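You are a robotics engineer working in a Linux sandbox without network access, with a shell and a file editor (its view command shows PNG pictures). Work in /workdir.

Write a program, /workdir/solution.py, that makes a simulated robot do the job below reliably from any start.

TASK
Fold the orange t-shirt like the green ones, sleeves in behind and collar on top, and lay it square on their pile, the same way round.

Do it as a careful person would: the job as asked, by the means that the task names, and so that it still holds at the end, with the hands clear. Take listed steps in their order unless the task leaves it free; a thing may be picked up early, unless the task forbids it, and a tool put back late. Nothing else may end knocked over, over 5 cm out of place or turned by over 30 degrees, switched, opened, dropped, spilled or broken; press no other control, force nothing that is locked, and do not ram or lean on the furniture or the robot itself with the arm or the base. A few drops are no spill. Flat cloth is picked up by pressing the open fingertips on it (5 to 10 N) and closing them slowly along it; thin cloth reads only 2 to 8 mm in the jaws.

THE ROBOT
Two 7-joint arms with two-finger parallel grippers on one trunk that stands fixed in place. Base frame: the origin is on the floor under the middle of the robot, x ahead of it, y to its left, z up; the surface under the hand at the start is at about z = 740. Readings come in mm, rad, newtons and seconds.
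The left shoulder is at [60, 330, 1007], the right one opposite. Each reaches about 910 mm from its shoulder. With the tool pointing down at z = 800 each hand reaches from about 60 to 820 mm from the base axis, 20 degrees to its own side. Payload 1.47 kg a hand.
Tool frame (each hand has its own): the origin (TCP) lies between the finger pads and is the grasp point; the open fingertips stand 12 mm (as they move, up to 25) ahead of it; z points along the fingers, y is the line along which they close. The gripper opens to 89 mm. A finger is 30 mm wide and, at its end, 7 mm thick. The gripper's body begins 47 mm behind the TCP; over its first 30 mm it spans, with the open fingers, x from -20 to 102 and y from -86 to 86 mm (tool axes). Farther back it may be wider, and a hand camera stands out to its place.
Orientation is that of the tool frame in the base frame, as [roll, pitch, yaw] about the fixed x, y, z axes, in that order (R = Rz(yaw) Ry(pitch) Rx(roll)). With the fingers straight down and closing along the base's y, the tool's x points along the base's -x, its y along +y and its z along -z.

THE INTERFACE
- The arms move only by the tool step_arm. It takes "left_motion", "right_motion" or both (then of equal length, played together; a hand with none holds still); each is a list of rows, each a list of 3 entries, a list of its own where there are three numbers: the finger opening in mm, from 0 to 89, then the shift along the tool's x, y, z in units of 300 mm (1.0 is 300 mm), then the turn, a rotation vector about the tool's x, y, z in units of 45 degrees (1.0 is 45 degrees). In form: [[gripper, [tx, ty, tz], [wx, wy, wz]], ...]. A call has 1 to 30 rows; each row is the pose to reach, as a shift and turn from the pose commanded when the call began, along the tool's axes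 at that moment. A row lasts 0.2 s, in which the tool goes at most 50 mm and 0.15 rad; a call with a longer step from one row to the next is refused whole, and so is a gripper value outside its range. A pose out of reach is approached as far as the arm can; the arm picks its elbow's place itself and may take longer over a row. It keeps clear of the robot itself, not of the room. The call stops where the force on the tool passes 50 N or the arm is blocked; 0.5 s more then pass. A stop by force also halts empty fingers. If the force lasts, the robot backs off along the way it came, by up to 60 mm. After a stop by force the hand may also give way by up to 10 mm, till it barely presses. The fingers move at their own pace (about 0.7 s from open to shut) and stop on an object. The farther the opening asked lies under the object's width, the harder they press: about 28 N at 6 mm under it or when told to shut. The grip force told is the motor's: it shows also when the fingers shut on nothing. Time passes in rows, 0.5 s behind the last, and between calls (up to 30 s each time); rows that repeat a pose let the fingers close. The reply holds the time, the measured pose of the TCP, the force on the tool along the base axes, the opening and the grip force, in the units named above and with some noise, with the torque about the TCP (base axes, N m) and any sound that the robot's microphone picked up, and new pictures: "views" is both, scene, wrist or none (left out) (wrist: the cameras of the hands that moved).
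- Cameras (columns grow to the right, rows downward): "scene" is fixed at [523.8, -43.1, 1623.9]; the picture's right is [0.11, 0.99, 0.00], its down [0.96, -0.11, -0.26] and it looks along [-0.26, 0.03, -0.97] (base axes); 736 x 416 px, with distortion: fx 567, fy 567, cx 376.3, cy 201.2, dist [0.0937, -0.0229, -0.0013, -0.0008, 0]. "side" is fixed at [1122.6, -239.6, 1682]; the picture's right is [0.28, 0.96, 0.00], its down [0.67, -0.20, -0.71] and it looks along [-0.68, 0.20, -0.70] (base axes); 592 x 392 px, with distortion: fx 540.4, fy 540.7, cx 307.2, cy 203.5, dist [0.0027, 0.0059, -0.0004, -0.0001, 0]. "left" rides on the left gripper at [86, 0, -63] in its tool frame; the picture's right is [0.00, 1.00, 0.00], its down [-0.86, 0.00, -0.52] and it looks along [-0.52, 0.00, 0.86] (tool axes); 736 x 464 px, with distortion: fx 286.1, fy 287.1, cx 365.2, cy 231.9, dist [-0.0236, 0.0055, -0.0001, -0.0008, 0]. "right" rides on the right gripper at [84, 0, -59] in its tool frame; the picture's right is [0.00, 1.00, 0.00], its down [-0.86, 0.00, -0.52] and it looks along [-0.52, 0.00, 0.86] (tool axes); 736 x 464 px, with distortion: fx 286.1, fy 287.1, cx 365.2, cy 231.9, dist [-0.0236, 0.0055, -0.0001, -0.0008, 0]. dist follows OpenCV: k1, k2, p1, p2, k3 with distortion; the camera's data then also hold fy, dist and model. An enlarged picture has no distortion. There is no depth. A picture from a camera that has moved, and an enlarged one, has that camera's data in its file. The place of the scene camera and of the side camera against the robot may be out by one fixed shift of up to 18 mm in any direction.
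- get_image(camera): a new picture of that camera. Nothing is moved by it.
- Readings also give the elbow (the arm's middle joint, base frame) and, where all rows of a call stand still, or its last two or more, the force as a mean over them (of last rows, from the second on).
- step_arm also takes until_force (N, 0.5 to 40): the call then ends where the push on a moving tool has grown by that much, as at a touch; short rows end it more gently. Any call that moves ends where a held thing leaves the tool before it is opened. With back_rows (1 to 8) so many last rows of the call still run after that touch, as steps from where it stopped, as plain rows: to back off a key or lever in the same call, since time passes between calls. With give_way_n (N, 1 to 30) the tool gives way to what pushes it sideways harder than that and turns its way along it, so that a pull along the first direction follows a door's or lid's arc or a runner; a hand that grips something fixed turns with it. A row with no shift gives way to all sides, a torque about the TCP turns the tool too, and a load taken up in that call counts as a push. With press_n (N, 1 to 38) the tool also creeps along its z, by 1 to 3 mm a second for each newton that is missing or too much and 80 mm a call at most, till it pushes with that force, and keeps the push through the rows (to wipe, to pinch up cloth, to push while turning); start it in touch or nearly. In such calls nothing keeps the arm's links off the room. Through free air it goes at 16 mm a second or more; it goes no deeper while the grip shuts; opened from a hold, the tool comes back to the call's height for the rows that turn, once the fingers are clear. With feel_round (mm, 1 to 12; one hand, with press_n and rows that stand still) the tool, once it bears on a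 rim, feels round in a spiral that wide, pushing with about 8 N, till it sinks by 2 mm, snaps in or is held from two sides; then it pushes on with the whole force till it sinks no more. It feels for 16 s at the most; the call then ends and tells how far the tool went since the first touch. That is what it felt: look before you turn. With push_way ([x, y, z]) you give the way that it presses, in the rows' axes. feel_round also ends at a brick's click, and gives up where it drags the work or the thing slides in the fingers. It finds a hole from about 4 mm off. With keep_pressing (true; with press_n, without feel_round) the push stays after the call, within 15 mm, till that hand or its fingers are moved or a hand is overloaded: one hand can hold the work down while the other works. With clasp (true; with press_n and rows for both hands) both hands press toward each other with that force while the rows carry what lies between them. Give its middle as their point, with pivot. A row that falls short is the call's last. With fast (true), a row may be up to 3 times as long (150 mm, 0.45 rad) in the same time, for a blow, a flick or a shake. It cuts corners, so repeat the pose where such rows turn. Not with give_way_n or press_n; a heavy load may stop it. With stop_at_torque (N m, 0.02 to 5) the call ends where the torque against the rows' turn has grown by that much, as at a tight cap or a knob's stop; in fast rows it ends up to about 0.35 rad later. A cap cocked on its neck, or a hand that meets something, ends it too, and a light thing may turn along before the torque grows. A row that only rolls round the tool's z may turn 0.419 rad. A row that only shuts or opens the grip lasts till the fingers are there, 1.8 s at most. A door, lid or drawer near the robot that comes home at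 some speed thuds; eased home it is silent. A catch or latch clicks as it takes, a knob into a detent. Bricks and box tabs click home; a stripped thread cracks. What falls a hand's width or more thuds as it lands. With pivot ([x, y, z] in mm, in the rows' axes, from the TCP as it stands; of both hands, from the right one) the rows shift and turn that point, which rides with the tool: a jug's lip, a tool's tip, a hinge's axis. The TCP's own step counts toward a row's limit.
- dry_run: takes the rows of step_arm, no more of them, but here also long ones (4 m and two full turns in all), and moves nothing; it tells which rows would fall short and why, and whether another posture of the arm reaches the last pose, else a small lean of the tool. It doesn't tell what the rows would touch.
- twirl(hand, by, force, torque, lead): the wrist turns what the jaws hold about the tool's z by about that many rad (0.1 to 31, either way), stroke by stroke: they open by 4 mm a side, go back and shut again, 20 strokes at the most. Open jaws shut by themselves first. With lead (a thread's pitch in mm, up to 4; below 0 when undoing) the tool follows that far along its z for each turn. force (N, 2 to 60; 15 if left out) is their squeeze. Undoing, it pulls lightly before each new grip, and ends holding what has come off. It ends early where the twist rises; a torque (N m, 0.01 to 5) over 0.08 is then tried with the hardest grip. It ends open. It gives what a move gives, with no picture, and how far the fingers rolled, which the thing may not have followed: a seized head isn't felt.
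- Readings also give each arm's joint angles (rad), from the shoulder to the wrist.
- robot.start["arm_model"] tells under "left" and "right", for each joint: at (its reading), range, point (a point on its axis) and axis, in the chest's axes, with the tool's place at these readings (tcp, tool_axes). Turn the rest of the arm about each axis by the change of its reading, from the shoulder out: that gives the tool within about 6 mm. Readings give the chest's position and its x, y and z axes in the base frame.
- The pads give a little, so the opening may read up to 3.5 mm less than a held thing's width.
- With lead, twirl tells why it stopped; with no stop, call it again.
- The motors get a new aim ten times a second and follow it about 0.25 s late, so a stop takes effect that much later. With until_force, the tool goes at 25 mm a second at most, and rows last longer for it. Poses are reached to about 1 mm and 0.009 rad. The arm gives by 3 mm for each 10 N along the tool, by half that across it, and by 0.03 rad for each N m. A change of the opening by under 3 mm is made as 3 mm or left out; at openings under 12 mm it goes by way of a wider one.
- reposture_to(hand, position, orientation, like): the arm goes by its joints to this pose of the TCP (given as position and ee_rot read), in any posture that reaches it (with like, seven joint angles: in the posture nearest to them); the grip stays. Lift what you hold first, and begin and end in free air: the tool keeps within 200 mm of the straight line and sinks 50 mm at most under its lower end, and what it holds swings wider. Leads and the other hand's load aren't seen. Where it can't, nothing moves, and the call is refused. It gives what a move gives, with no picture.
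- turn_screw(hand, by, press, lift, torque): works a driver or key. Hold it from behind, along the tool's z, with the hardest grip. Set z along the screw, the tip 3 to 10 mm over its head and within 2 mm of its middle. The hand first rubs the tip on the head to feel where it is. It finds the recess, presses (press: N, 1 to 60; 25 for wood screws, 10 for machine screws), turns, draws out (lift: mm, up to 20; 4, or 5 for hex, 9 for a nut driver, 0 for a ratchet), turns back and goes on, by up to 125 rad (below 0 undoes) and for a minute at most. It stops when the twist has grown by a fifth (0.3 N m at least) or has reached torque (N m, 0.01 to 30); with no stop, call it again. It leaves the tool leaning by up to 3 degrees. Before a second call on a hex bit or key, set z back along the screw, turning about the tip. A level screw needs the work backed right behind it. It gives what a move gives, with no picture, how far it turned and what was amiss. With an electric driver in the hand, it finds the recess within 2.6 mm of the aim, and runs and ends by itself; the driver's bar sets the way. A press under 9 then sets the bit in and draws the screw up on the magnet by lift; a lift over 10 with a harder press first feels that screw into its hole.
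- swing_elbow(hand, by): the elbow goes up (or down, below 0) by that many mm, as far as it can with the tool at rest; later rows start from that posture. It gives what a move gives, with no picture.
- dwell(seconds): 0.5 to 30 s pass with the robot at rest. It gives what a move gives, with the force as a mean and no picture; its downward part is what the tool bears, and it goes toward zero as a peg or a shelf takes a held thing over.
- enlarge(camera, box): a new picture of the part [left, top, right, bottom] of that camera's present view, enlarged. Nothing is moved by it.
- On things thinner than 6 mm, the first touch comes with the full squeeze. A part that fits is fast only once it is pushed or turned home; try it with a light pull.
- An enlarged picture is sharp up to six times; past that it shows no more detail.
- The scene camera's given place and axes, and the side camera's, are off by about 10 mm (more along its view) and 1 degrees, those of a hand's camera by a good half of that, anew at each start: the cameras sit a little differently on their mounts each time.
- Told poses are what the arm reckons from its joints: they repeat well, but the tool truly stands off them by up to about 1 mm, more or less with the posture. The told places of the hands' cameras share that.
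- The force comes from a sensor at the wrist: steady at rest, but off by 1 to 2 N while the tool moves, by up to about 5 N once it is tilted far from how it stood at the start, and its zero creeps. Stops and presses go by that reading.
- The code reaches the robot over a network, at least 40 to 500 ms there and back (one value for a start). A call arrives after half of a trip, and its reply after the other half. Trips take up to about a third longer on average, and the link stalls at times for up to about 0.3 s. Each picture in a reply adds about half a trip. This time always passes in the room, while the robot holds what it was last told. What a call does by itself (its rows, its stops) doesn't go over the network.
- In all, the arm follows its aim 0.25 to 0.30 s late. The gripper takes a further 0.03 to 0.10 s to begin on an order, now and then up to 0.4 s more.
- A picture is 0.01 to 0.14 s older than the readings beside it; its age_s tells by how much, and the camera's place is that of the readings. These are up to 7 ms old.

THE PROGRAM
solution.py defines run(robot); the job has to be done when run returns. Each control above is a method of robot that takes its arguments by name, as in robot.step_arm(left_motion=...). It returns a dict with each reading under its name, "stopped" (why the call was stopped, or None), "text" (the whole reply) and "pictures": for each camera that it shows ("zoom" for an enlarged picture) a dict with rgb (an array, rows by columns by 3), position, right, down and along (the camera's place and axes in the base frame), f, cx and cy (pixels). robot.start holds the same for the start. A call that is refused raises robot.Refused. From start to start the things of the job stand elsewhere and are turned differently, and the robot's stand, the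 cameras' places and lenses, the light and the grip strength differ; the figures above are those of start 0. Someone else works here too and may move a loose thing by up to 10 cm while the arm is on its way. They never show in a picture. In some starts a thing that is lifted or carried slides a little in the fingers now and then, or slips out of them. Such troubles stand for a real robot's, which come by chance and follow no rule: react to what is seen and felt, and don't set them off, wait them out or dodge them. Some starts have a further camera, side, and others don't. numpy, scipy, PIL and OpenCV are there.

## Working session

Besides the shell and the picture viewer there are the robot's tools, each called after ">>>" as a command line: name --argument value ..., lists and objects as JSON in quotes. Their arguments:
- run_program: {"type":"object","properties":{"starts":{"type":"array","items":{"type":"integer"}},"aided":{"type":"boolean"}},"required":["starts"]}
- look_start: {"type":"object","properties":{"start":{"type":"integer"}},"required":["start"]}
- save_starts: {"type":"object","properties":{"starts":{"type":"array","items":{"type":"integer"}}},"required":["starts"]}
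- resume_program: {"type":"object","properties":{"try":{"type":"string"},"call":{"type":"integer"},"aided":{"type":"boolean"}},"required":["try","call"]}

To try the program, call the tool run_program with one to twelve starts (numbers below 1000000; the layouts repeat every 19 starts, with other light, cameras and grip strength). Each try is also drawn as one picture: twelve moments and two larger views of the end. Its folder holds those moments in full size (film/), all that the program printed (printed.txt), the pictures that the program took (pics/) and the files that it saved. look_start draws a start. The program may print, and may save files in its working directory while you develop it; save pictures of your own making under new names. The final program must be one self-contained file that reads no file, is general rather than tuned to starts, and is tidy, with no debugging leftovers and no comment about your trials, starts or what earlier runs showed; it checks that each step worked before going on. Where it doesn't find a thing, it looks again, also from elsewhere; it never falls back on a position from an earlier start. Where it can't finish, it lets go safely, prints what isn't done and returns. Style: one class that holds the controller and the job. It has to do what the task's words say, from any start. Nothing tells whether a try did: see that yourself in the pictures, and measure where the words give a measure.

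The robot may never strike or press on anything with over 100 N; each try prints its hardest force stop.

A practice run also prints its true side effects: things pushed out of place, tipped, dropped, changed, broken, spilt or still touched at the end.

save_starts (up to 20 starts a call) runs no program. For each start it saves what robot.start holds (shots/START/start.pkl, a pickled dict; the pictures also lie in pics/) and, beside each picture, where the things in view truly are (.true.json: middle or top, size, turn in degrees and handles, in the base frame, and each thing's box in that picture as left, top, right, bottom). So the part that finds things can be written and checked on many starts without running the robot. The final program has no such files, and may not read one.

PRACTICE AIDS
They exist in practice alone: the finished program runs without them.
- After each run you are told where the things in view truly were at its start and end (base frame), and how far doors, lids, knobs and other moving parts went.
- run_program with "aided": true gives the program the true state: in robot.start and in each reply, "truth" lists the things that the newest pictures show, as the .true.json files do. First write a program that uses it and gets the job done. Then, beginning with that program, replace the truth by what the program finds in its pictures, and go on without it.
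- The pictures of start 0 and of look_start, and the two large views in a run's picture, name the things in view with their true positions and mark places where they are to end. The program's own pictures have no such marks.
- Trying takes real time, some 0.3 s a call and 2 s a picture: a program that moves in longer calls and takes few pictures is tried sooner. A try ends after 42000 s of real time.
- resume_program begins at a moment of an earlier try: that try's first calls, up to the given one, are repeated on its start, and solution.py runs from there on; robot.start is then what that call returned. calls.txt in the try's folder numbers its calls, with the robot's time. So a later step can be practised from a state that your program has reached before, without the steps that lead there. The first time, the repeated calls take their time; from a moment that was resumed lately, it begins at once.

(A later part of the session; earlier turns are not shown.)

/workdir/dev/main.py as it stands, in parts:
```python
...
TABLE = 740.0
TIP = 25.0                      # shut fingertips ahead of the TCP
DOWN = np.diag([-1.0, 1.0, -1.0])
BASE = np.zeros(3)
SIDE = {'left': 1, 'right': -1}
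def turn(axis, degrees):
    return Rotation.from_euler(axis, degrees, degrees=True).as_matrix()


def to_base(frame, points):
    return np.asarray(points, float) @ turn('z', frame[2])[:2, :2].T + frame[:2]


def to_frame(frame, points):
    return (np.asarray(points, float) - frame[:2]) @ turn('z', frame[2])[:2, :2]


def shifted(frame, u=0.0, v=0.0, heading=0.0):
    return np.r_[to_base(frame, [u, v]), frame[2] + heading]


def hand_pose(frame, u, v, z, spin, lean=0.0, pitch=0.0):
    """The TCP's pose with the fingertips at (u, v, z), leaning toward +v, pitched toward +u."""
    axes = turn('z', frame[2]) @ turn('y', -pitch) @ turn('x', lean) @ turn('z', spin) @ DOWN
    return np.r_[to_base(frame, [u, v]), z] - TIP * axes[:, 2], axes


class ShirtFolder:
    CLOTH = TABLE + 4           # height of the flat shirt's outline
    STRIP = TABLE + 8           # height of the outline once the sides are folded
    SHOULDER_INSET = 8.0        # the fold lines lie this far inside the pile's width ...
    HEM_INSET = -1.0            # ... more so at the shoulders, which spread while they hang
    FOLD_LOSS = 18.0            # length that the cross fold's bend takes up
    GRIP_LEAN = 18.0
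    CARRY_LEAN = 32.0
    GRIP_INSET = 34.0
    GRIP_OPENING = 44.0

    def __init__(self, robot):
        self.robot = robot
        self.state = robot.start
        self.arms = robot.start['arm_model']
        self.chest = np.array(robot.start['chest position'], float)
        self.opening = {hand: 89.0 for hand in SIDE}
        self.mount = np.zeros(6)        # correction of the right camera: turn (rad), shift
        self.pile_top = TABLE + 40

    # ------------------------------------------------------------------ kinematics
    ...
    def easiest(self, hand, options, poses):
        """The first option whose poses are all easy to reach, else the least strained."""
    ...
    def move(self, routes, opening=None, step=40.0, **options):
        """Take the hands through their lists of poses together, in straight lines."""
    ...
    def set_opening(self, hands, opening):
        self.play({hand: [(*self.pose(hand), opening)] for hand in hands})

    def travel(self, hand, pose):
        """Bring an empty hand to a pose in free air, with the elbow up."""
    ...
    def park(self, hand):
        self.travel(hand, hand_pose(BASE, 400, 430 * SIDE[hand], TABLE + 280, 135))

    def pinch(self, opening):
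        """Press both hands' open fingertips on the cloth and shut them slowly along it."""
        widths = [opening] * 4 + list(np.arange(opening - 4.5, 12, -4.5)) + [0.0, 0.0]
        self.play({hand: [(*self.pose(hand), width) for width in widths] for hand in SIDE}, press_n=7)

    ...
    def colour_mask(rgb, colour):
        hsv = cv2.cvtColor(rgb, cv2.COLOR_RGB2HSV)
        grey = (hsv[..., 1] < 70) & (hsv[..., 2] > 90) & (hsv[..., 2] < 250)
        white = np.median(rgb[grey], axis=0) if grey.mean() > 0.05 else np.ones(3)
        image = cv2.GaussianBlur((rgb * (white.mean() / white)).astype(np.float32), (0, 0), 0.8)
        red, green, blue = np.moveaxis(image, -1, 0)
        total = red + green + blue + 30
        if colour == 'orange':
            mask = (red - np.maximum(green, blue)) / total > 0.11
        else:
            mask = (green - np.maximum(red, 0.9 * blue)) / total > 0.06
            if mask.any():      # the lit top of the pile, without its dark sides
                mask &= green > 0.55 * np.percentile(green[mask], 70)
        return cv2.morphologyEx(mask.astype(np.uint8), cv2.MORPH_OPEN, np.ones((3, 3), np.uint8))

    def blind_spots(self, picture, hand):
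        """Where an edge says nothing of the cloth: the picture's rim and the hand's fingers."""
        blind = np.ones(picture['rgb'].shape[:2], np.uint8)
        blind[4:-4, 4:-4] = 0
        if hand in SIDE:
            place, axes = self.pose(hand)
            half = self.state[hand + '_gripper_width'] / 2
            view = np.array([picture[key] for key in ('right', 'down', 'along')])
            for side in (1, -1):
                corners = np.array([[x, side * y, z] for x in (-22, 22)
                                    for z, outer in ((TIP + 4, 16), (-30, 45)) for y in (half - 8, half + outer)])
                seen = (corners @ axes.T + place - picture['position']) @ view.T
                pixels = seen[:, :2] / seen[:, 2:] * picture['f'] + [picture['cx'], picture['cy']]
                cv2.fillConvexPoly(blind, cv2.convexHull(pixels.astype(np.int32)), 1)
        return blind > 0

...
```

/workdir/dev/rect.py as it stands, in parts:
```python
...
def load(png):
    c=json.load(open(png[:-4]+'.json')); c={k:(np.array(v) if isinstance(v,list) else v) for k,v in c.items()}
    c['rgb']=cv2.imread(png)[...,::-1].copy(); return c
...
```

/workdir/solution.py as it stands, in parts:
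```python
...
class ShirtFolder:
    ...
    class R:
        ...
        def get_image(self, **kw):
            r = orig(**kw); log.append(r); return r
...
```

View /workdir/viz/a.png

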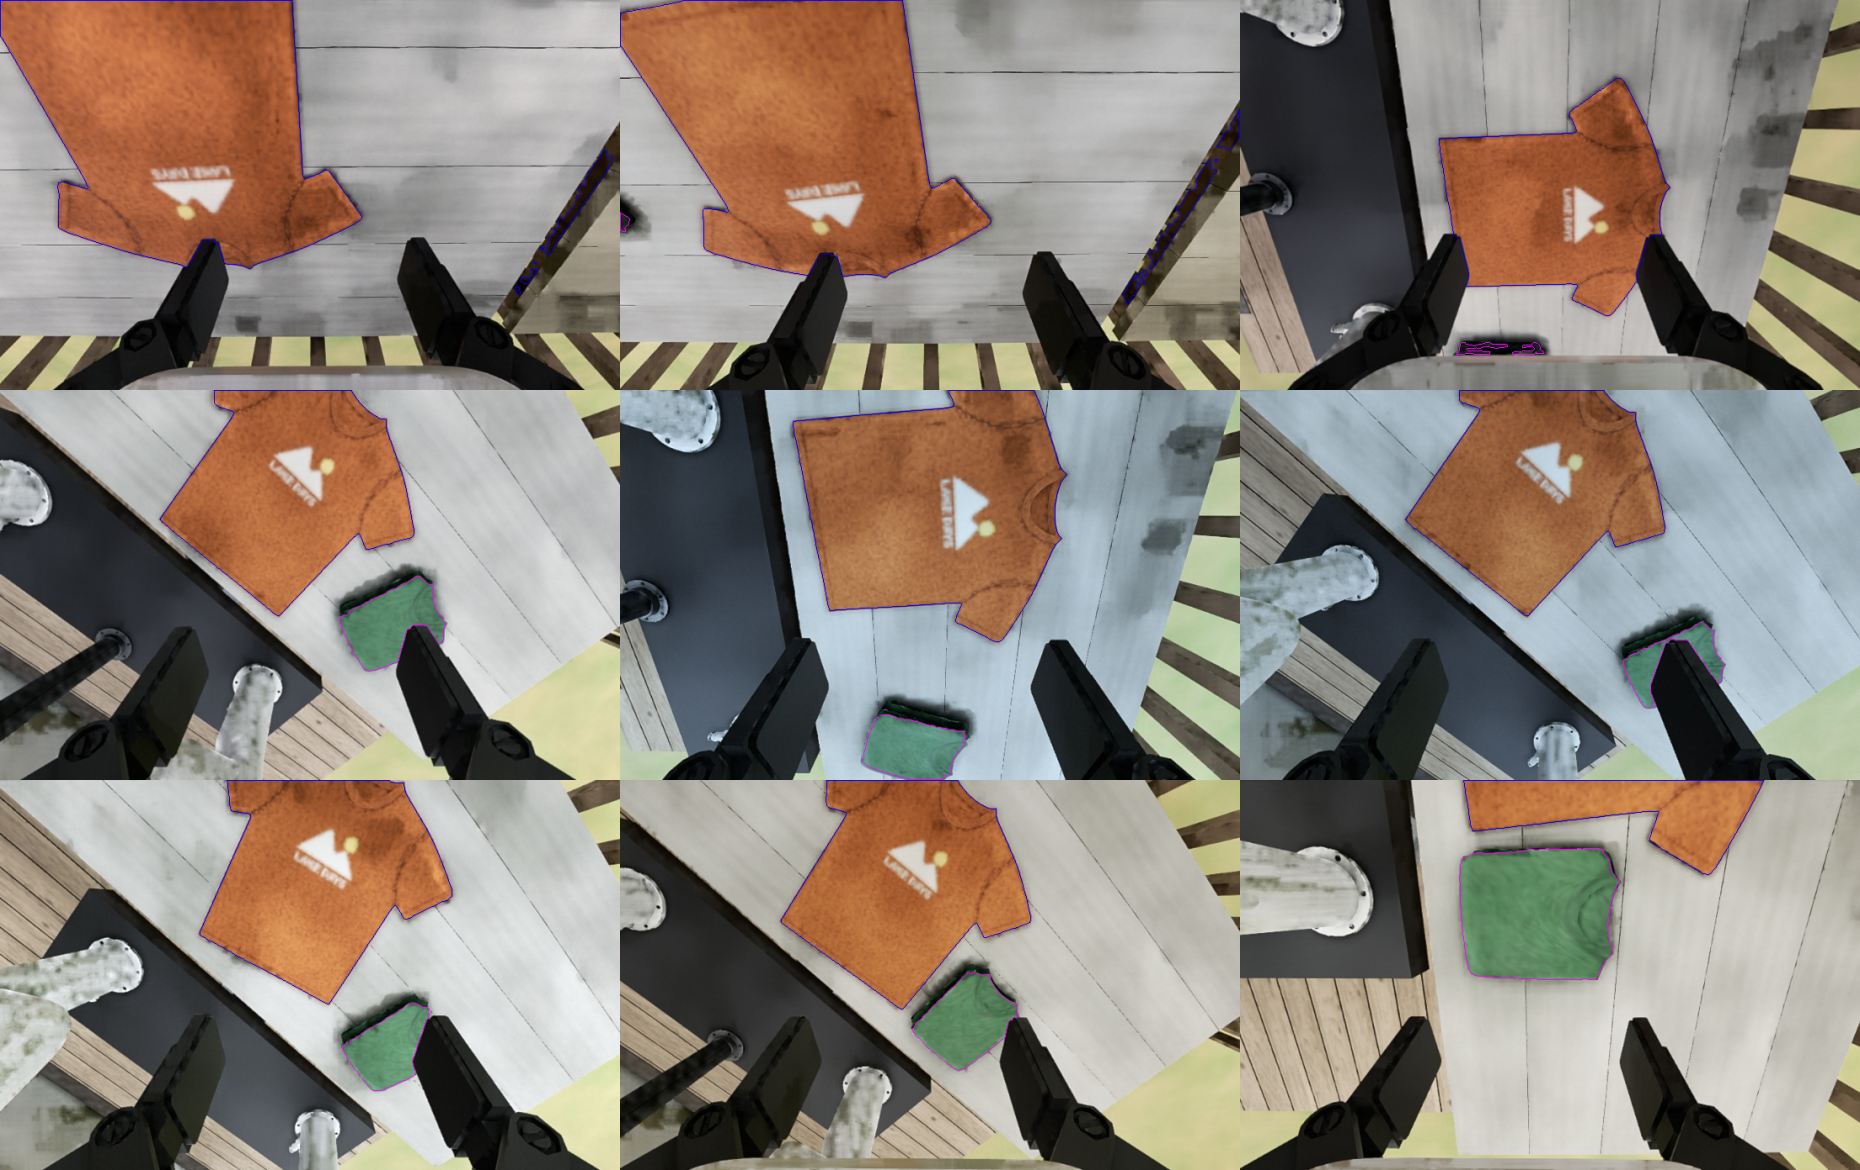

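```bash
cd /workdir && python3 - <<'E'
import pickle,numpy as np,glob
from scipy.spatial.transform import Rotation
np.set_printoptions(precision=1,suppress=True)
S=[pickle.load(open(f'shots/{i}/start.pkl','rb')) for i in range(0,19,3)]+[pickle.load(open(f,'rb'))['start'] for f in glob.glob('runs/011*/log.pkl')]
for s in S:
    p=s['pictures']['right']; R=Rotation.from_euler('xyz',s['right_ee_rot']).as_matrix()
    e=R.T@(p['position']-s['right_position']); a=R.T@p['along']
    a0=np.degrees(np.arctan2(-a[0],a[2]))
    print(e,round(a0,1),p['f'],p['cx'],p['cy'],p['rgb'].shape,p['dist'],'top',round(a0-np.degrees(np.arctan(p['cy']/p['f']))),'tip',round(np.degrees(np.arctan2(e[0]-15,12-e[2]))),list(s['pictures']))
E
python3 - <<'E'
s=open('/workdir/dev/main.py').read()
a=s.index("    def blind_spots"); 
s=s[:a]+'''    def blind_spots(self, picture, camera):
        """Where an edge says nothing of the cloth: the picture's rim and the hand's fingers."""
        blind = np.ones(picture['rgb'].shape[:2], np.uint8)
        blind[4:-4, 4:-4] = 0
        if camera in SIDE:
            eye, axes = self.cameras[camera]
            half = self.state[camera + '_gripper_width'] / 2
            parts = [[[x, side * y, z] for x in (-22, 22) for z, outer in ((TIP + 4, 16), (-30, 45))
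                      for y in (half - 8, half + outer)] for side in (1, -1)]
            parts.append([[x, y, -40] for x in (-30, 40) for y in (-90, 90)])
            for corners in parts:
                seen = (corners - eye) @ axes
                pixels = seen[:, :2] / seen[:, 2:] * picture['f'] + [picture['cx'], picture['cy']]
                cv2.fillConvexPoly(blind, cv2.convexHull(pixels.astype(np.int32)), 1)
        return blind > 0

    def on_plane(self, view, z, mount=None):
        """Where a view's rays meet the height z."""
        if mount is None:
            mount = self.mount if view['camera'] == 'right' else np.zeros(6)
        rays = view['rays'] @ (view['axes'] @ Rotation.from_rotvec(mount[:3]).as_matrix()).T
        eye = view['eye'] + view['axes'] @ mount[3:]
        return eye[:2] + rays[:, :2] * ((z - eye[2]) / np.minimum(rays[:, 2:], -1e-3))

    def view(self, camera, colour, picture=None):
        """The rays to the outline of the largest patch of that colour on the table."""
        picture = picture or self.robot.get_image(camera=camera)['pictures'][camera]
        lens = np.array([[picture['f'], 0, picture['cx']],
                         [0, picture.get('fy', picture['f']), picture['cy']], [0, 0, 1]])
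        distortion = np.array(picture.get('dist', np.zeros(5)), float)
        blind = self.blind_spots(picture, camera)
        best = {'camera': camera, 'eye': np.array(picture['position'], float), 'axes': camera_axes(picture),
                'rays': np.zeros((0, 3)), 'area': 0.0, 'middle': None, 'whole': False}
        mask = self.colour_mask(picture['rgb'], colour)
        for contour in cv2.findContours(mask, cv2.RETR_EXTERNAL, cv2.CHAIN_APPROX_NONE)[0]:
            if cv2.contourArea(contour) < 600:
                continue
            flat = cv2.undistortPoints(contour.astype(np.float32), lens, distortion)[:, 0]
            rays = np.c_[flat, np.ones(len(flat))]
            patch = cv2.moments(self.on_plane({**best, 'rays': rays}, TABLE).astype(np.float32))
            x, y = np.array([patch['m10'], patch['m01']]) / max(patch['m00'], 1)
            if patch['m00'] > best['area'] and 120 < x < 900 and abs(y) < 750:
                clear = ~blind[contour[:, 0, 1], contour[:, 0, 0]]
                best.update(rays=rays[clear], area=patch['m00'], middle=np.array([x, y]), whole=clear.all())
        return best

    def look(self, colour, spot, spin, height):
        """The right camera's view from straight over a spot, as near that height as it gets."""
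        eye = self.cameras['right'][0]

        def over(rise):
            axes = turn('z', spin) @ turn('y', self.camera_tilt) @ DOWN
            return np.r_[spot, TABLE + rise] - axes @ eye, axes
        rise = self.easiest('right', np.arange(height, 280, -40), lambda rise: [over(rise)])
        self.travel('right', over(rise))
        return self.view('right', colour)

    def find(self, colour):
        """Roughly where the cloth of that colour lies."""
        views = [self.view(camera, colour) for camera in ('scene', 'right')]
        for spot in ((450, -50), (420, -400), (420, 150), (560, -200)):
            best = max(views, key=lambda view: view['area'])
            if best['area'] > 8000:
                return best['middle']
            views = [self.look(colour, np.array(spot), -135, 520)]
        raise RuntimeError(f'no {colour} shirt is to be seen')

    def shirt_views(self, spot):
        """Two views that show the shirt's whole outline between them."""
        first = self.look('orange', spot - [20, 40], -90, 490)
        if first['area'] < 8000:
            first = self.look('orange', self.find('orange') - [20, 40], -90, 490)
        if first['area'] < 8000:
            raise RuntimeError('the orange shirt is not to be seen')
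        return [first, self.look('orange', first['middle'] - [0, 60], 180, 490)]

    def calibrate(self, views):
        """Correct the right camera's mount so that its views of the flat shirt agree."""
        spread = np.array([0.007] * 3 + [5.0] * 3)

        def disagreement(scaled):
            outlines = [self.on_plane(view, self.CLOTH, scaled * spread) for view in views]
            return np.concatenate([cKDTree(own).query(other[::6])[0].clip(0, 30)
                                   for own in outlines for other in outlines if other is not own])
        fit = least_squares(lambda scaled: np.r_[disagreement(scaled), 2 * scaled], np.zeros(6),
                            loss='cauchy', f_scale=4, max_nfev=40)
        agreed = np.percentile(disagreement(fit.x), 40) < 2.5 and np.abs(fit.x).max() < 6
        if agreed:
            self.mount = fit.x * spread
        return agreed

    # ------------------------------------------------------------------- measuring

    @staticmethod
    def mirror_frame(outline):
        """The frame of a shirt lying open, on its line of symmetry and its hem."""
        tree, few = cKDTree(outline), outline[::10]
        middle = (outline.min(axis=0) + outline.max(axis=0)) / 2

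        def axis(guess):
            return shifted(np.r_[middle, guess[1]], v=guess[0])

        def mismatch(guess):
            return tree.query(to_base(axis(guess), to_frame(axis(guess), few) * [1, -1]))[0]
        guesses = [(offset, heading) for offset in range(-80, 81, 10) for heading in range(-48, 49, 4)]
        guess = min(guesses, key=lambda guess: mismatch(guess).clip(0, 30).mean())
        fit = least_squares(mismatch, guess, loss='cauchy', f_scale=4)
        u, v = to_frame(axis(fit.x), outline).T
        hem = np.median(u[u < u.min() + 20])
        is_open = np.median(fit.fun) < 4 and u[np.abs(v).argmax()] > (hem + u.max()) / 2
        return shifted(axis(fit.x), u=hem) if is_open else None

    @staticmethod
    def register(model, outline, guess):
        """The frame in which the model's points lie on the outline, and the share that do."""
        tree = cKDTree(outline)

        def gaps(frame):
            return tree.query(to_base(frame, model[::6]))[0]
        guesses = [shifted(guess, u, v) for u in range(-100, 101, 20) for v in range(-100, 101, 20)]
        guess = min(guesses, key=lambda frame: gaps(frame).clip(0, 40).mean())
        for scale in (15, 4):
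            guess = least_squares(gaps, guess, loss='cauchy', f_scale=scale, x_scale=[1, 1, 0.2]).x
        return guess, np.mean(gaps(guess) < 10)

    @staticmethod
    def side_line(points, side, length):
        """(slope, offset) of a folded side, from the outline in the garment's frame."""
        u, v = points.T
        chosen = (side * v > 30) & (u > 0.1 * length) & (u < 0.78 * length)
        if chosen.sum() < 20:
            raise RuntimeError('a side of the garment is not to be seen')
        return np.polyfit(u[chosen], v[chosen], 1)

    def square_up(self, outline, heading):
        """The frame, length and mean width of a folded garment."""
        frame = np.array([0, 0, heading])
        for _ in range(3):
            points = to_frame(frame, outline)
            low, high = points.min(axis=0), points.max(axis=0)
            frame = shifted(frame, low[0], (low[1] + high[1]) / 2)
            u, v = to_frame(frame, outline).T
            left, right = (self.side_line(np.c_[u, v], side, u.max()) for side in (1, -1))
            slope, offset = (left + right) / 2
            near = np.median(u[(np.abs(v) < 60) & (u < 40)])
            frame = shifted(frame, near, offset, np.degrees(np.arctan(slope)))
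        length = to_frame(frame, outline)[:, 0].max()
        return frame, length, np.polyval(left - right, length / 2)

    def survey_shirt(self):
        """Calibrate on the open shirt; return its frame and keep its outline."""
        self.park('left')
        for _ in range(3):
            views = self.shirt_views(self.find('orange'))
            aside = self.look('orange', views[0]['middle'] - [60, 230], 120, 330)
            if aside['area'] > 8000 and self.calibrate(views + [aside]):
                outline = np.vstack([self.on_plane(view, self.CLOTH) for view in views])
                frame = self.mirror_frame(outline)
                if frame is not None:
                    self.pattern = to_frame(frame, outline)
                    return frame
        raise RuntimeError('the orange shirt does not lie open with its hem toward me')

    def survey_pile(self):
        """Measure the top shirt of the pile, from straight above it."""
        spot = self.find('green') if self.pile is None else to_base(self.pile, [self.pile_length / 2, 0])
        for _ in range(5):
            view = self.look('green', spot, -90, 390)
            if view['area'] < 8000:
                spot = self.find('green')
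                continue
            outline = self.on_plane(view, self.pile_top)
            middle, _, angle = cv2.minAreaRect(outline.astype(np.float32))
            if view['whole'] and np.linalg.norm(middle - spot) < 30:
                break
            spot = np.array(middle)
        else:
            raise RuntimeError('the pile is not to be seen whole')

        def raggedness(heading):
            u, v = to_frame(np.r_[middle, heading], outline).T
            return np.std(u[(u > u.max() - 45) & (np.abs(v) < 0.8 * v.max())])
        heading = max(((angle + quarter + 180) % 360 - 180 for quarter in (0, 90, 180, 270)), key=raggedness)
        self.pile, self.pile_length, self.pile_width = self.square_up(outline, heading)
        self.pile_outline = to_frame(self.pile, outline)

    def feel_pile_top(self):
        def over(z):
            return hand_pose(self.pile, self.pile_length / 2, 0, z, -135)
        self.travel('right', over(TABLE + 170))
        self.move({'right': [over(TABLE + 110)]}, opening=0)
        self.move({'right': [over(TABLE + 5)]}, step=4, until_force=4)
        self.pile_top = self.pose('right')[0][2] - TIP
        self.move({'right': [over(TABLE + 170)]})
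        self.set_opening(['right'], 89)

    # --------------------------------------------------------------------- folding

    def fold_line(self):
        """The (u, v) at which a side is pinched, at the hem and at the shoulder."""
        shoulder = self.pile_width / 2 - self.SHOULDER_INSET
        u, v = self.pattern.T
        top = u[np.abs(np.abs(v) - shoulder) < 4].max()
        return np.array([[22, self.pile_width / 2 - self.HEM_INSET], [top - 23, shoulder]])

    def room_to_pile(self, shirt, side):
        """How far from the shirt's middle line the pile begins on that side."""
        across = side * to_frame(shirt, to_base(self.pile, self.pile_outline))[:, 1]
        return across.min() if across.min() > 0 else np.inf

    def first_fold(self, shirt):
        """Which side goes first, and how far it is drawn past its line.

        Each fold draws the shirt toward its own side. That is used to bring the shirt before
        the robot, as far as the hands stay clear of the pile.
        """
        side = -1 if shirt[1] > 0 else 1
        most = self.room_to_pile(shirt, side) - self.pile_width / 2 - self.HAND_ROOM
        if most < self.DRAW:
            side, most = -side, np.inf
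        toward_middle = -side * shirt[1] - 45
        from_pile = self.pile_width / 2 + self.HAND_ROOM + self.DRAW - 10 - self.room_to_pile(shirt, -side)
        return side, min(max(self.DRAW, toward_middle, from_pile), most)

    def fold_side(self, shirt, side, line, draw):
        """Tuck one side in behind the line; return about where the shirt lies after."""
        far, near = ('left', 'right') if side > 0 else ('right', 'left')
        spots = {near: line[0], far: line[1]}
        flap = (side * self.pattern[:, 1]).max() - line[1][1]
        path = {'hover': (0, 150, 0), 'touch': (0, 2, 0), 'up': (-10, 33, 0), 'hang': (-flap + 3, flap + 25, 1),
                'low': (draw - 10, 17, 1), 'down': (draw, 11, 1), 'out': (draw + 35, 28, 1), 'off': (draw + 50, 150, 0.5)}
        if draw > self.DRAW:
            path['low'] = (self.DRAW - 10, 17, 1)

        def pose(hand, name, tilt):
            (u, v), (outward, rise, leaning), (lean, pitch) = spots[hand], path[name], tilt
            taut = 2.5 * leaning * (1 if hand == far else -1)
            return hand_pose(shirt, u + taut, side * (v + outward), TABLE + rise + 15 * np.sin(np.radians(pitch)),
                             180, -side * lean * leaning, pitch)
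        options = sorted(((lean, pitch) for lean in (35, 25, 15, 5) for pitch in (0, 10, 20, 30)),
                         key=lambda tilt: tilt[1] - tilt[0])
        tilts = {hand: self.easiest(hand, options, lambda tilt: [pose(hand, name, tilt) for name in ('touch', 'hang', 'out')])
                 for hand in spots}

        def go(*names, **options):
            return self.move({hand: [pose(hand, name, tilts[hand]) for name in names] for hand in spots}, **options)
        for hand in ('right', 'left'):
            self.travel(hand, pose(hand, 'hover', tilts[hand]))
        go('hover', 'touch', opening=36)
        self.pinch(36)
        go('up', 'hang', step=20)
        go('low', 'down', step=17)
        self.set_opening(SIDE, 20)
        go('out', step=12)
        go('off')
        self.set_opening(SIDE, 89)
        return shifted(shirt, v=side * (draw + 10))

    def locate_half_folded(self, guess, side):
        """The shirt's frame, by its unfolded side, and the line of its folded one."""
        self.park('left')
        views = self.shirt_views(to_base(guess, [230, -side * 40]))
        outline = np.vstack([self.on_plane(view, self.CLOTH) for view in views])
        shirt, share = self.register(self.pattern[side * self.pattern[:, 1] < 50], outline, guess)
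        return shirt, side * self.side_line(to_frame(shirt, outline), side, self.pattern[:, 0].max())

    def locate_strip(self, guess):
        self.park('left')
        view = self.look('orange', to_base(guess, [230, 0]), guess[2] - 90, 410)
        return self.square_up(self.on_plane(view, self.STRIP), guess[2])

    def stack(self, strip, length, width):
        """Pinch the strip across its middle and lay it on the pile, collar end first."""
        fold = length - self.pile_length - self.FOLD_LOSS
        hang = self.pile_length - 4
        grip = width / 2 - self.GRIP_INSET

        def pose(hand, frame, u, z, lean, pitch=0, wider=1):
            return hand_pose(frame, u, SIDE[hand] * (grip + wider), z, 90, -SIDE[hand] * lean, pitch)

        def at_strip(rise, lean=self.GRIP_LEAN, pitch=0, wider=0):
            return {hand: [pose(hand, strip, fold, TABLE + rise, lean, pitch, wider)] for hand in SIDE}

        def at_pile(hand, u, rise, tilt, wider=1):
            return pose(hand, self.pile, u, self.pile_top + rise, *tilt, wider)

        def laying(hand):
            begin, end, lean = self.pile_length - 3, 15, self.CARRY_LEAN
            far = self.easiest(hand, [(lean, 40), (lean + 6, 50), (lean + 12, 60)],
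                               lambda tilt: [at_pile(hand, begin, hang + 25, tilt), at_pile(hand, begin, hang, tilt)])
            near = self.easiest(hand, [(lean, 10), (lean, 0), (lean + 8, 0), (lean + 14, -10)],
                                lambda tilt: [at_pile(hand, end, 24, tilt)])
            return [at_pile(hand, begin, hang + 25, far), at_pile(hand, begin, hang, far),
                    at_pile(hand, (begin + end) / 2 - 15, hang / 2 + 20, np.add(far, near) / 2),
                    at_pile(hand, end + 4, 36, near), at_pile(hand, end, 24, near),
                    at_pile(hand, end - 5, 60, near, 10), at_pile(hand, end + 10, 150, near, 30)]
        routes = {hand: laying(hand) for hand in SIDE}
        for hand in ('right', 'left'):
            self.travel(hand, at_strip(160, wider=60)[hand][0])
        self.move(at_strip(80), opening=self.GRIP_OPENING)
        self.move(at_strip(6 + 15 * np.sin(np.radians(self.GRIP_LEAN))))
        self.pinch(self.GRIP_OPENING)
        self.move(at_strip(50), step=20)
        self.move(at_strip(self.pile_top - TABLE + hang + 25, self.CARRY_LEAN, 15, 1), step=20)
        self.move({hand: route[:1] for hand, route in routes.items()}, step=30)
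        self.move({hand: route[1:5] for hand, route in routes.items()}, step=20)
        self.set_opening(SIDE, 30)
        self.move({hand: route[5:] for hand, route in routes.items()}, step=15)
        self.move({'left': [hand_pose(BASE, 400, 100, TABLE + 280, 90, -20)]})

    def check(self):
        """How far the shirt's edges lie outside the pile's: near, far, right, left."""
        self.park('left')
        self.set_opening(['right'], 89)
        view = self.look('orange', to_base(self.pile, [self.pile_length / 2, 0]), -90, 410)
        points = to_frame(self.pile, self.on_plane(view, self.pile_top + 15))
        low, high = points.min(axis=0), points.max(axis=0)
        return np.array([-low[0], high[0] - self.pile_length, -low[1] - self.pile_width / 2, high[1] - self.pile_width / 2])

    def do_job(self):
        shirt = self.survey_shirt()
        self.survey_pile()
        self.feel_pile_top()
        self.survey_pile()
        line = self.fold_line()
        side, draw = self.first_fold(shirt)
        shirt = self.fold_side(shirt, side, line, draw)
        shirt, edge = self.locate_half_folded(shirt, side)
        line[:, 1] -= np.clip(np.polyval(edge, line[:, 0]) - line[:, 1] - 2.5, -8, 8)
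        shirt = self.fold_side(shirt, -side, line, self.DRAW)
        self.survey_pile()
        self.stack(*self.locate_strip(shirt))
        return self.check()
'''
s=s.replace('''        self.mount = np.zeros(6)        # correction of the right camera: turn (rad), shift
        self.pile_top = TABLE + 40
''','''        self.cameras = {}               # each hand camera's place and axes in its tool frame
        for hand in SIDE:
            place, axes = self.pose(hand)
            picture = robot.start['pictures'][hand]
            self.cameras[hand] = axes.T @ (picture['position'] - place), axes.T @ camera_axes(picture)
        eye, axes = self.cameras['right']
        picture = robot.start['pictures']['right']
        top_row = np.arctan2(-axes[0, 2], axes[2, 2]) - np.arctan(picture['cy'] / picture['f'])
        fingertips = np.arctan2(eye[0] - 15, 12 - eye[2])
        self.camera_tilt = np.degrees(top_row + fingertips) / 2     # of the view's clear middle
        self.mount = np.zeros(6)        # correction of the right camera: turn (rad), shift
        self.pattern = None             # the open shirt's outline in its frame
        self.pile = self.pile_outline = self.pile_length = self.pile_width = None
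        self.pile_top = TABLE + 40
''')
s=s.replace('''def hand_pose(''','''def camera_axes(picture):
    return np.array([picture[key] for key in ('right', 'down', 'along')], float).T


def hand_pose(''',1)
s=s.replace("mask = (red - np.maximum(green, blue)) / total > 0.11","mask = ((red - np.maximum(green, blue)) / total > 0.11) & (red > 65)")
s=s.replace('''    GRIP_LEAN = 18.0''','''    DRAW = 45.0
    HAND_ROOM = 150.0
    GRIP_LEAN = 18.0''')
s=s.replace("SHOULDER_INSET = 8.0 ","SHOULDER_INSET = 10.0").replace("HEM_INSET = -1.0 ","HEM_INSET = 0.0  ")
open('/workdir/dev/main.py','w').write(s)
E
cat > dev/trace.py <<'E'

import pickle, time, os
np.set_printoptions(precision=1, suppress=True, linewidth=220)
class Spy:
    def __init__(s, robot): s.r = robot; s.t0 = time.time(); s.truth = {}; s.n = 0; s.start = robot.start; s.Refused = robot.Refused
    def __getattr__(s, k):
        f = getattr(s.r, k)
        def g(**kw):
            try: r = f(**kw)
            except s.r.Refused as e:
                print('   REFUSED', k, e); raise
            s.n += 1
            for t in (r.get('truth') or []):
                s.truth[t['name'][:6] + ('' if 'orange' in t['name'] else str(t['centre'][2] > 765))] = t
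            if 'left_position' in r:
                print(f"  {s.n:3d} {k[:6]} t={r['clock']} real={time.time()-s.t0:.0f}", *[f"| {h[0]} {np.round(r[h+'_position']).astype(int)} F{np.round(r[h+'_contact_force']).astype(int)} w{r[h+'_gripper_width']} g{r[h+'_gripper_force']:.0f} q{np.array(r[h+'_joint angles'])}" for h in SIDE])
                for l in r['text'].split('\n'):
                    if not l.startswith(('left_', 'right_', 'clock', 'chest')) and 'joints allow' not in l: print('     !!', l)
            return r
        return g
def traced(s):
    for name in ('survey_shirt', 'survey_pile', 'feel_pile_top', 'fold_line', 'first_fold', 'fold_side', 'locate_half_folded', 'locate_strip', 'stack', 'check', 'calibrate', 'register', 'easiest'):
        def wrap(f, name=name):
            def g(*a, **k):
                r = f(*a, **k)
                if name != 'easiest' or np.size(r) > 1: print('==', name, r)
                if name == 'calibrate': print('   mount', np.degrees(s.mount[:3]), s.mount[3:])
                if name == 'survey_pile':
                    print('   pile', s.pile, round(s.pile_length, 1), round(s.pile_width, 1), round(s.pile_top, 1))
                    t = s.robot.truth.get('foldedTrue')
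                    if t: print('   true centre in my pile frame', to_frame(s.pile, t['centre'][:2]), 'dyaw', round(t['yaw'] + 90 - s.pile[2], 1))
                if name in ('survey_shirt', 'locate_half_folded', 'locate_strip', 'check'):
                    t = s.robot.truth.get('orange'); fr = s.pile if name == 'check' else r if name == 'survey_shirt' else r[0]
                    if t: print('   TRUE corners', to_frame(fr, np.array(t['corners'])[:, :2]).round().tolist(), 'own', to_frame(fr, np.array(t['own_corners'])[:, :2]).round().tolist(), 'neck', to_frame(fr, t['neck'][:2]), 'top', t['top_z'], 'open', t['lies_open'])
                return r
            return g
        if hasattr(s, name): setattr(s, name, wrap(getattr(s, name)))
    return s
def portrait(s):
    for spin, u, v in ((-90, 0.5, -260), (180, 0.5, 0)):
        c = to_base(s.pile, [s.pile_length * u, 0])
        if v: s.travel('right', hand_pose(s.pile, 115, -230, s.pile_top + 90, 90, 28))
        else: s.travel('right', hand_pose(s.pile, 265, 0, s.pile_top + 130, 180, 0, -5))
        s.robot.get_image(camera='right')
E
cat > dev/t2.py <<'E'
def run(robot):
    s = traced(ShirtFolder(Spy(robot)))
    s.do_job()
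    portrait(s)
E
cat > dev/t3.py <<'E'
def run(robot):
    s = traced(ShirtFolder(Spy(robot)))
    shirt = s.survey_shirt(); s.survey_pile(); s.feel_pile_top(); s.survey_pile(); s.fold_line(); s.first_fold(shirt)
E
cat > dev/mk.sh <<'E'
#!/bin/bash
cd /workdir; cat dev/main.py dev/trace.py "$@" > solution.py; python3 -m py_compile solution.py
E
dev/mk.sh dev/t3.py
```

```text
[ 82.8  -0.7 -60.1] 31.1 286.1 365.2 231.9 (464, 736, 3) [-0.  0. -0. -0.  0.] top -8 tip 43 ['scene', 'right', 'left', 'side']
[ 85.   -0.3 -64.2] 31.2 286.1 365.2 231.9 (464, 736, 3) [-0.  0. -0. -0.  0.] top -8 tip 43 ['scene', 'right', 'left', 'side']
[ 85.   -0.5 -64.5] 31.2 286.1 365.2 231.9 (464, 736, 3) [-0.  0. -0. -0.  0.] top -8 tip 42 ['scene', 'right', 'left', 'side']
[ 85.1  -0.2 -64.2] 31.2 286.1 365.2 231.9 (464, 736, 3) [-0.  0. -0. -0.  0.] top -8 tip 43 ['scene', 'right', 'left', 'side']
[ 85.   -0.2 -64.3] 31.3 286.1 365.2 231.9 (464, 736, 3) [-0.  0. -0. -0.  0.] top -8 tip 43 ['scene', 'right', 'left', 'side']
[ 85.1  -0.3 -64.4] 31.1 286.1 365.2 231.9 (464, 736, 3) [-0.  0. -0. -0.  0.] top -8 tip 43 ['scene', 'right', 'left', 'side']
[ 85.1  -0.7 -64.2] 31.1 286.1 365.2 231.9 (464, 736, 3) [-0.  0. -0. -0.  0.] top -8 tip 43 ['scene', 'right', 'left', 'side']
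[ 85.1  -0.5 -64.4] 31.2 286.1 365.2 231.9 (464, 736, 3) [-0.  0. -0. -0.  0.] top -8 tip 43 ['scene', 'right', 'left', 'side']
[ 84.4  -0.6 -63.8] 31.1 286.1 365.2 231.9 (464, 736, 3) [-0.  0. -0. -0.  0.] top -8 tip 42 ['scene', 'right', 'left', 'side']
[ 85.3  -0.2 -64.3] 31.1 286.1 365.2 231.9 (464, 736, 3) [-0.  0. -0. -0.  0.] top -8 tip 43 ['scene', 'right', 'left', 'side']
[ 85.1  -0.4 -64.1] 31.2 286.1 365.2 231.9 (464, 736, 3) [-0.  0. -0. -0.  0.] top -8 tip 43 ['scene', 'right', 'left', 'side']
[ 85.   -0.4 -64.4] 31.1 286.1 365.2 231.9 (464, 736, 3) [-0.  0. -0. -0.  0.] top -8 tip 42 ['scene', 'right', 'left', 'side']
[ 85.1  -0.6 -64. ] 31.2 286.1 365.2 231.9 (464, 736, 3) [-0.  0. -0. -0.  0.] top -8 tip 43 ['scene', 'right', 'left', 'side']
```

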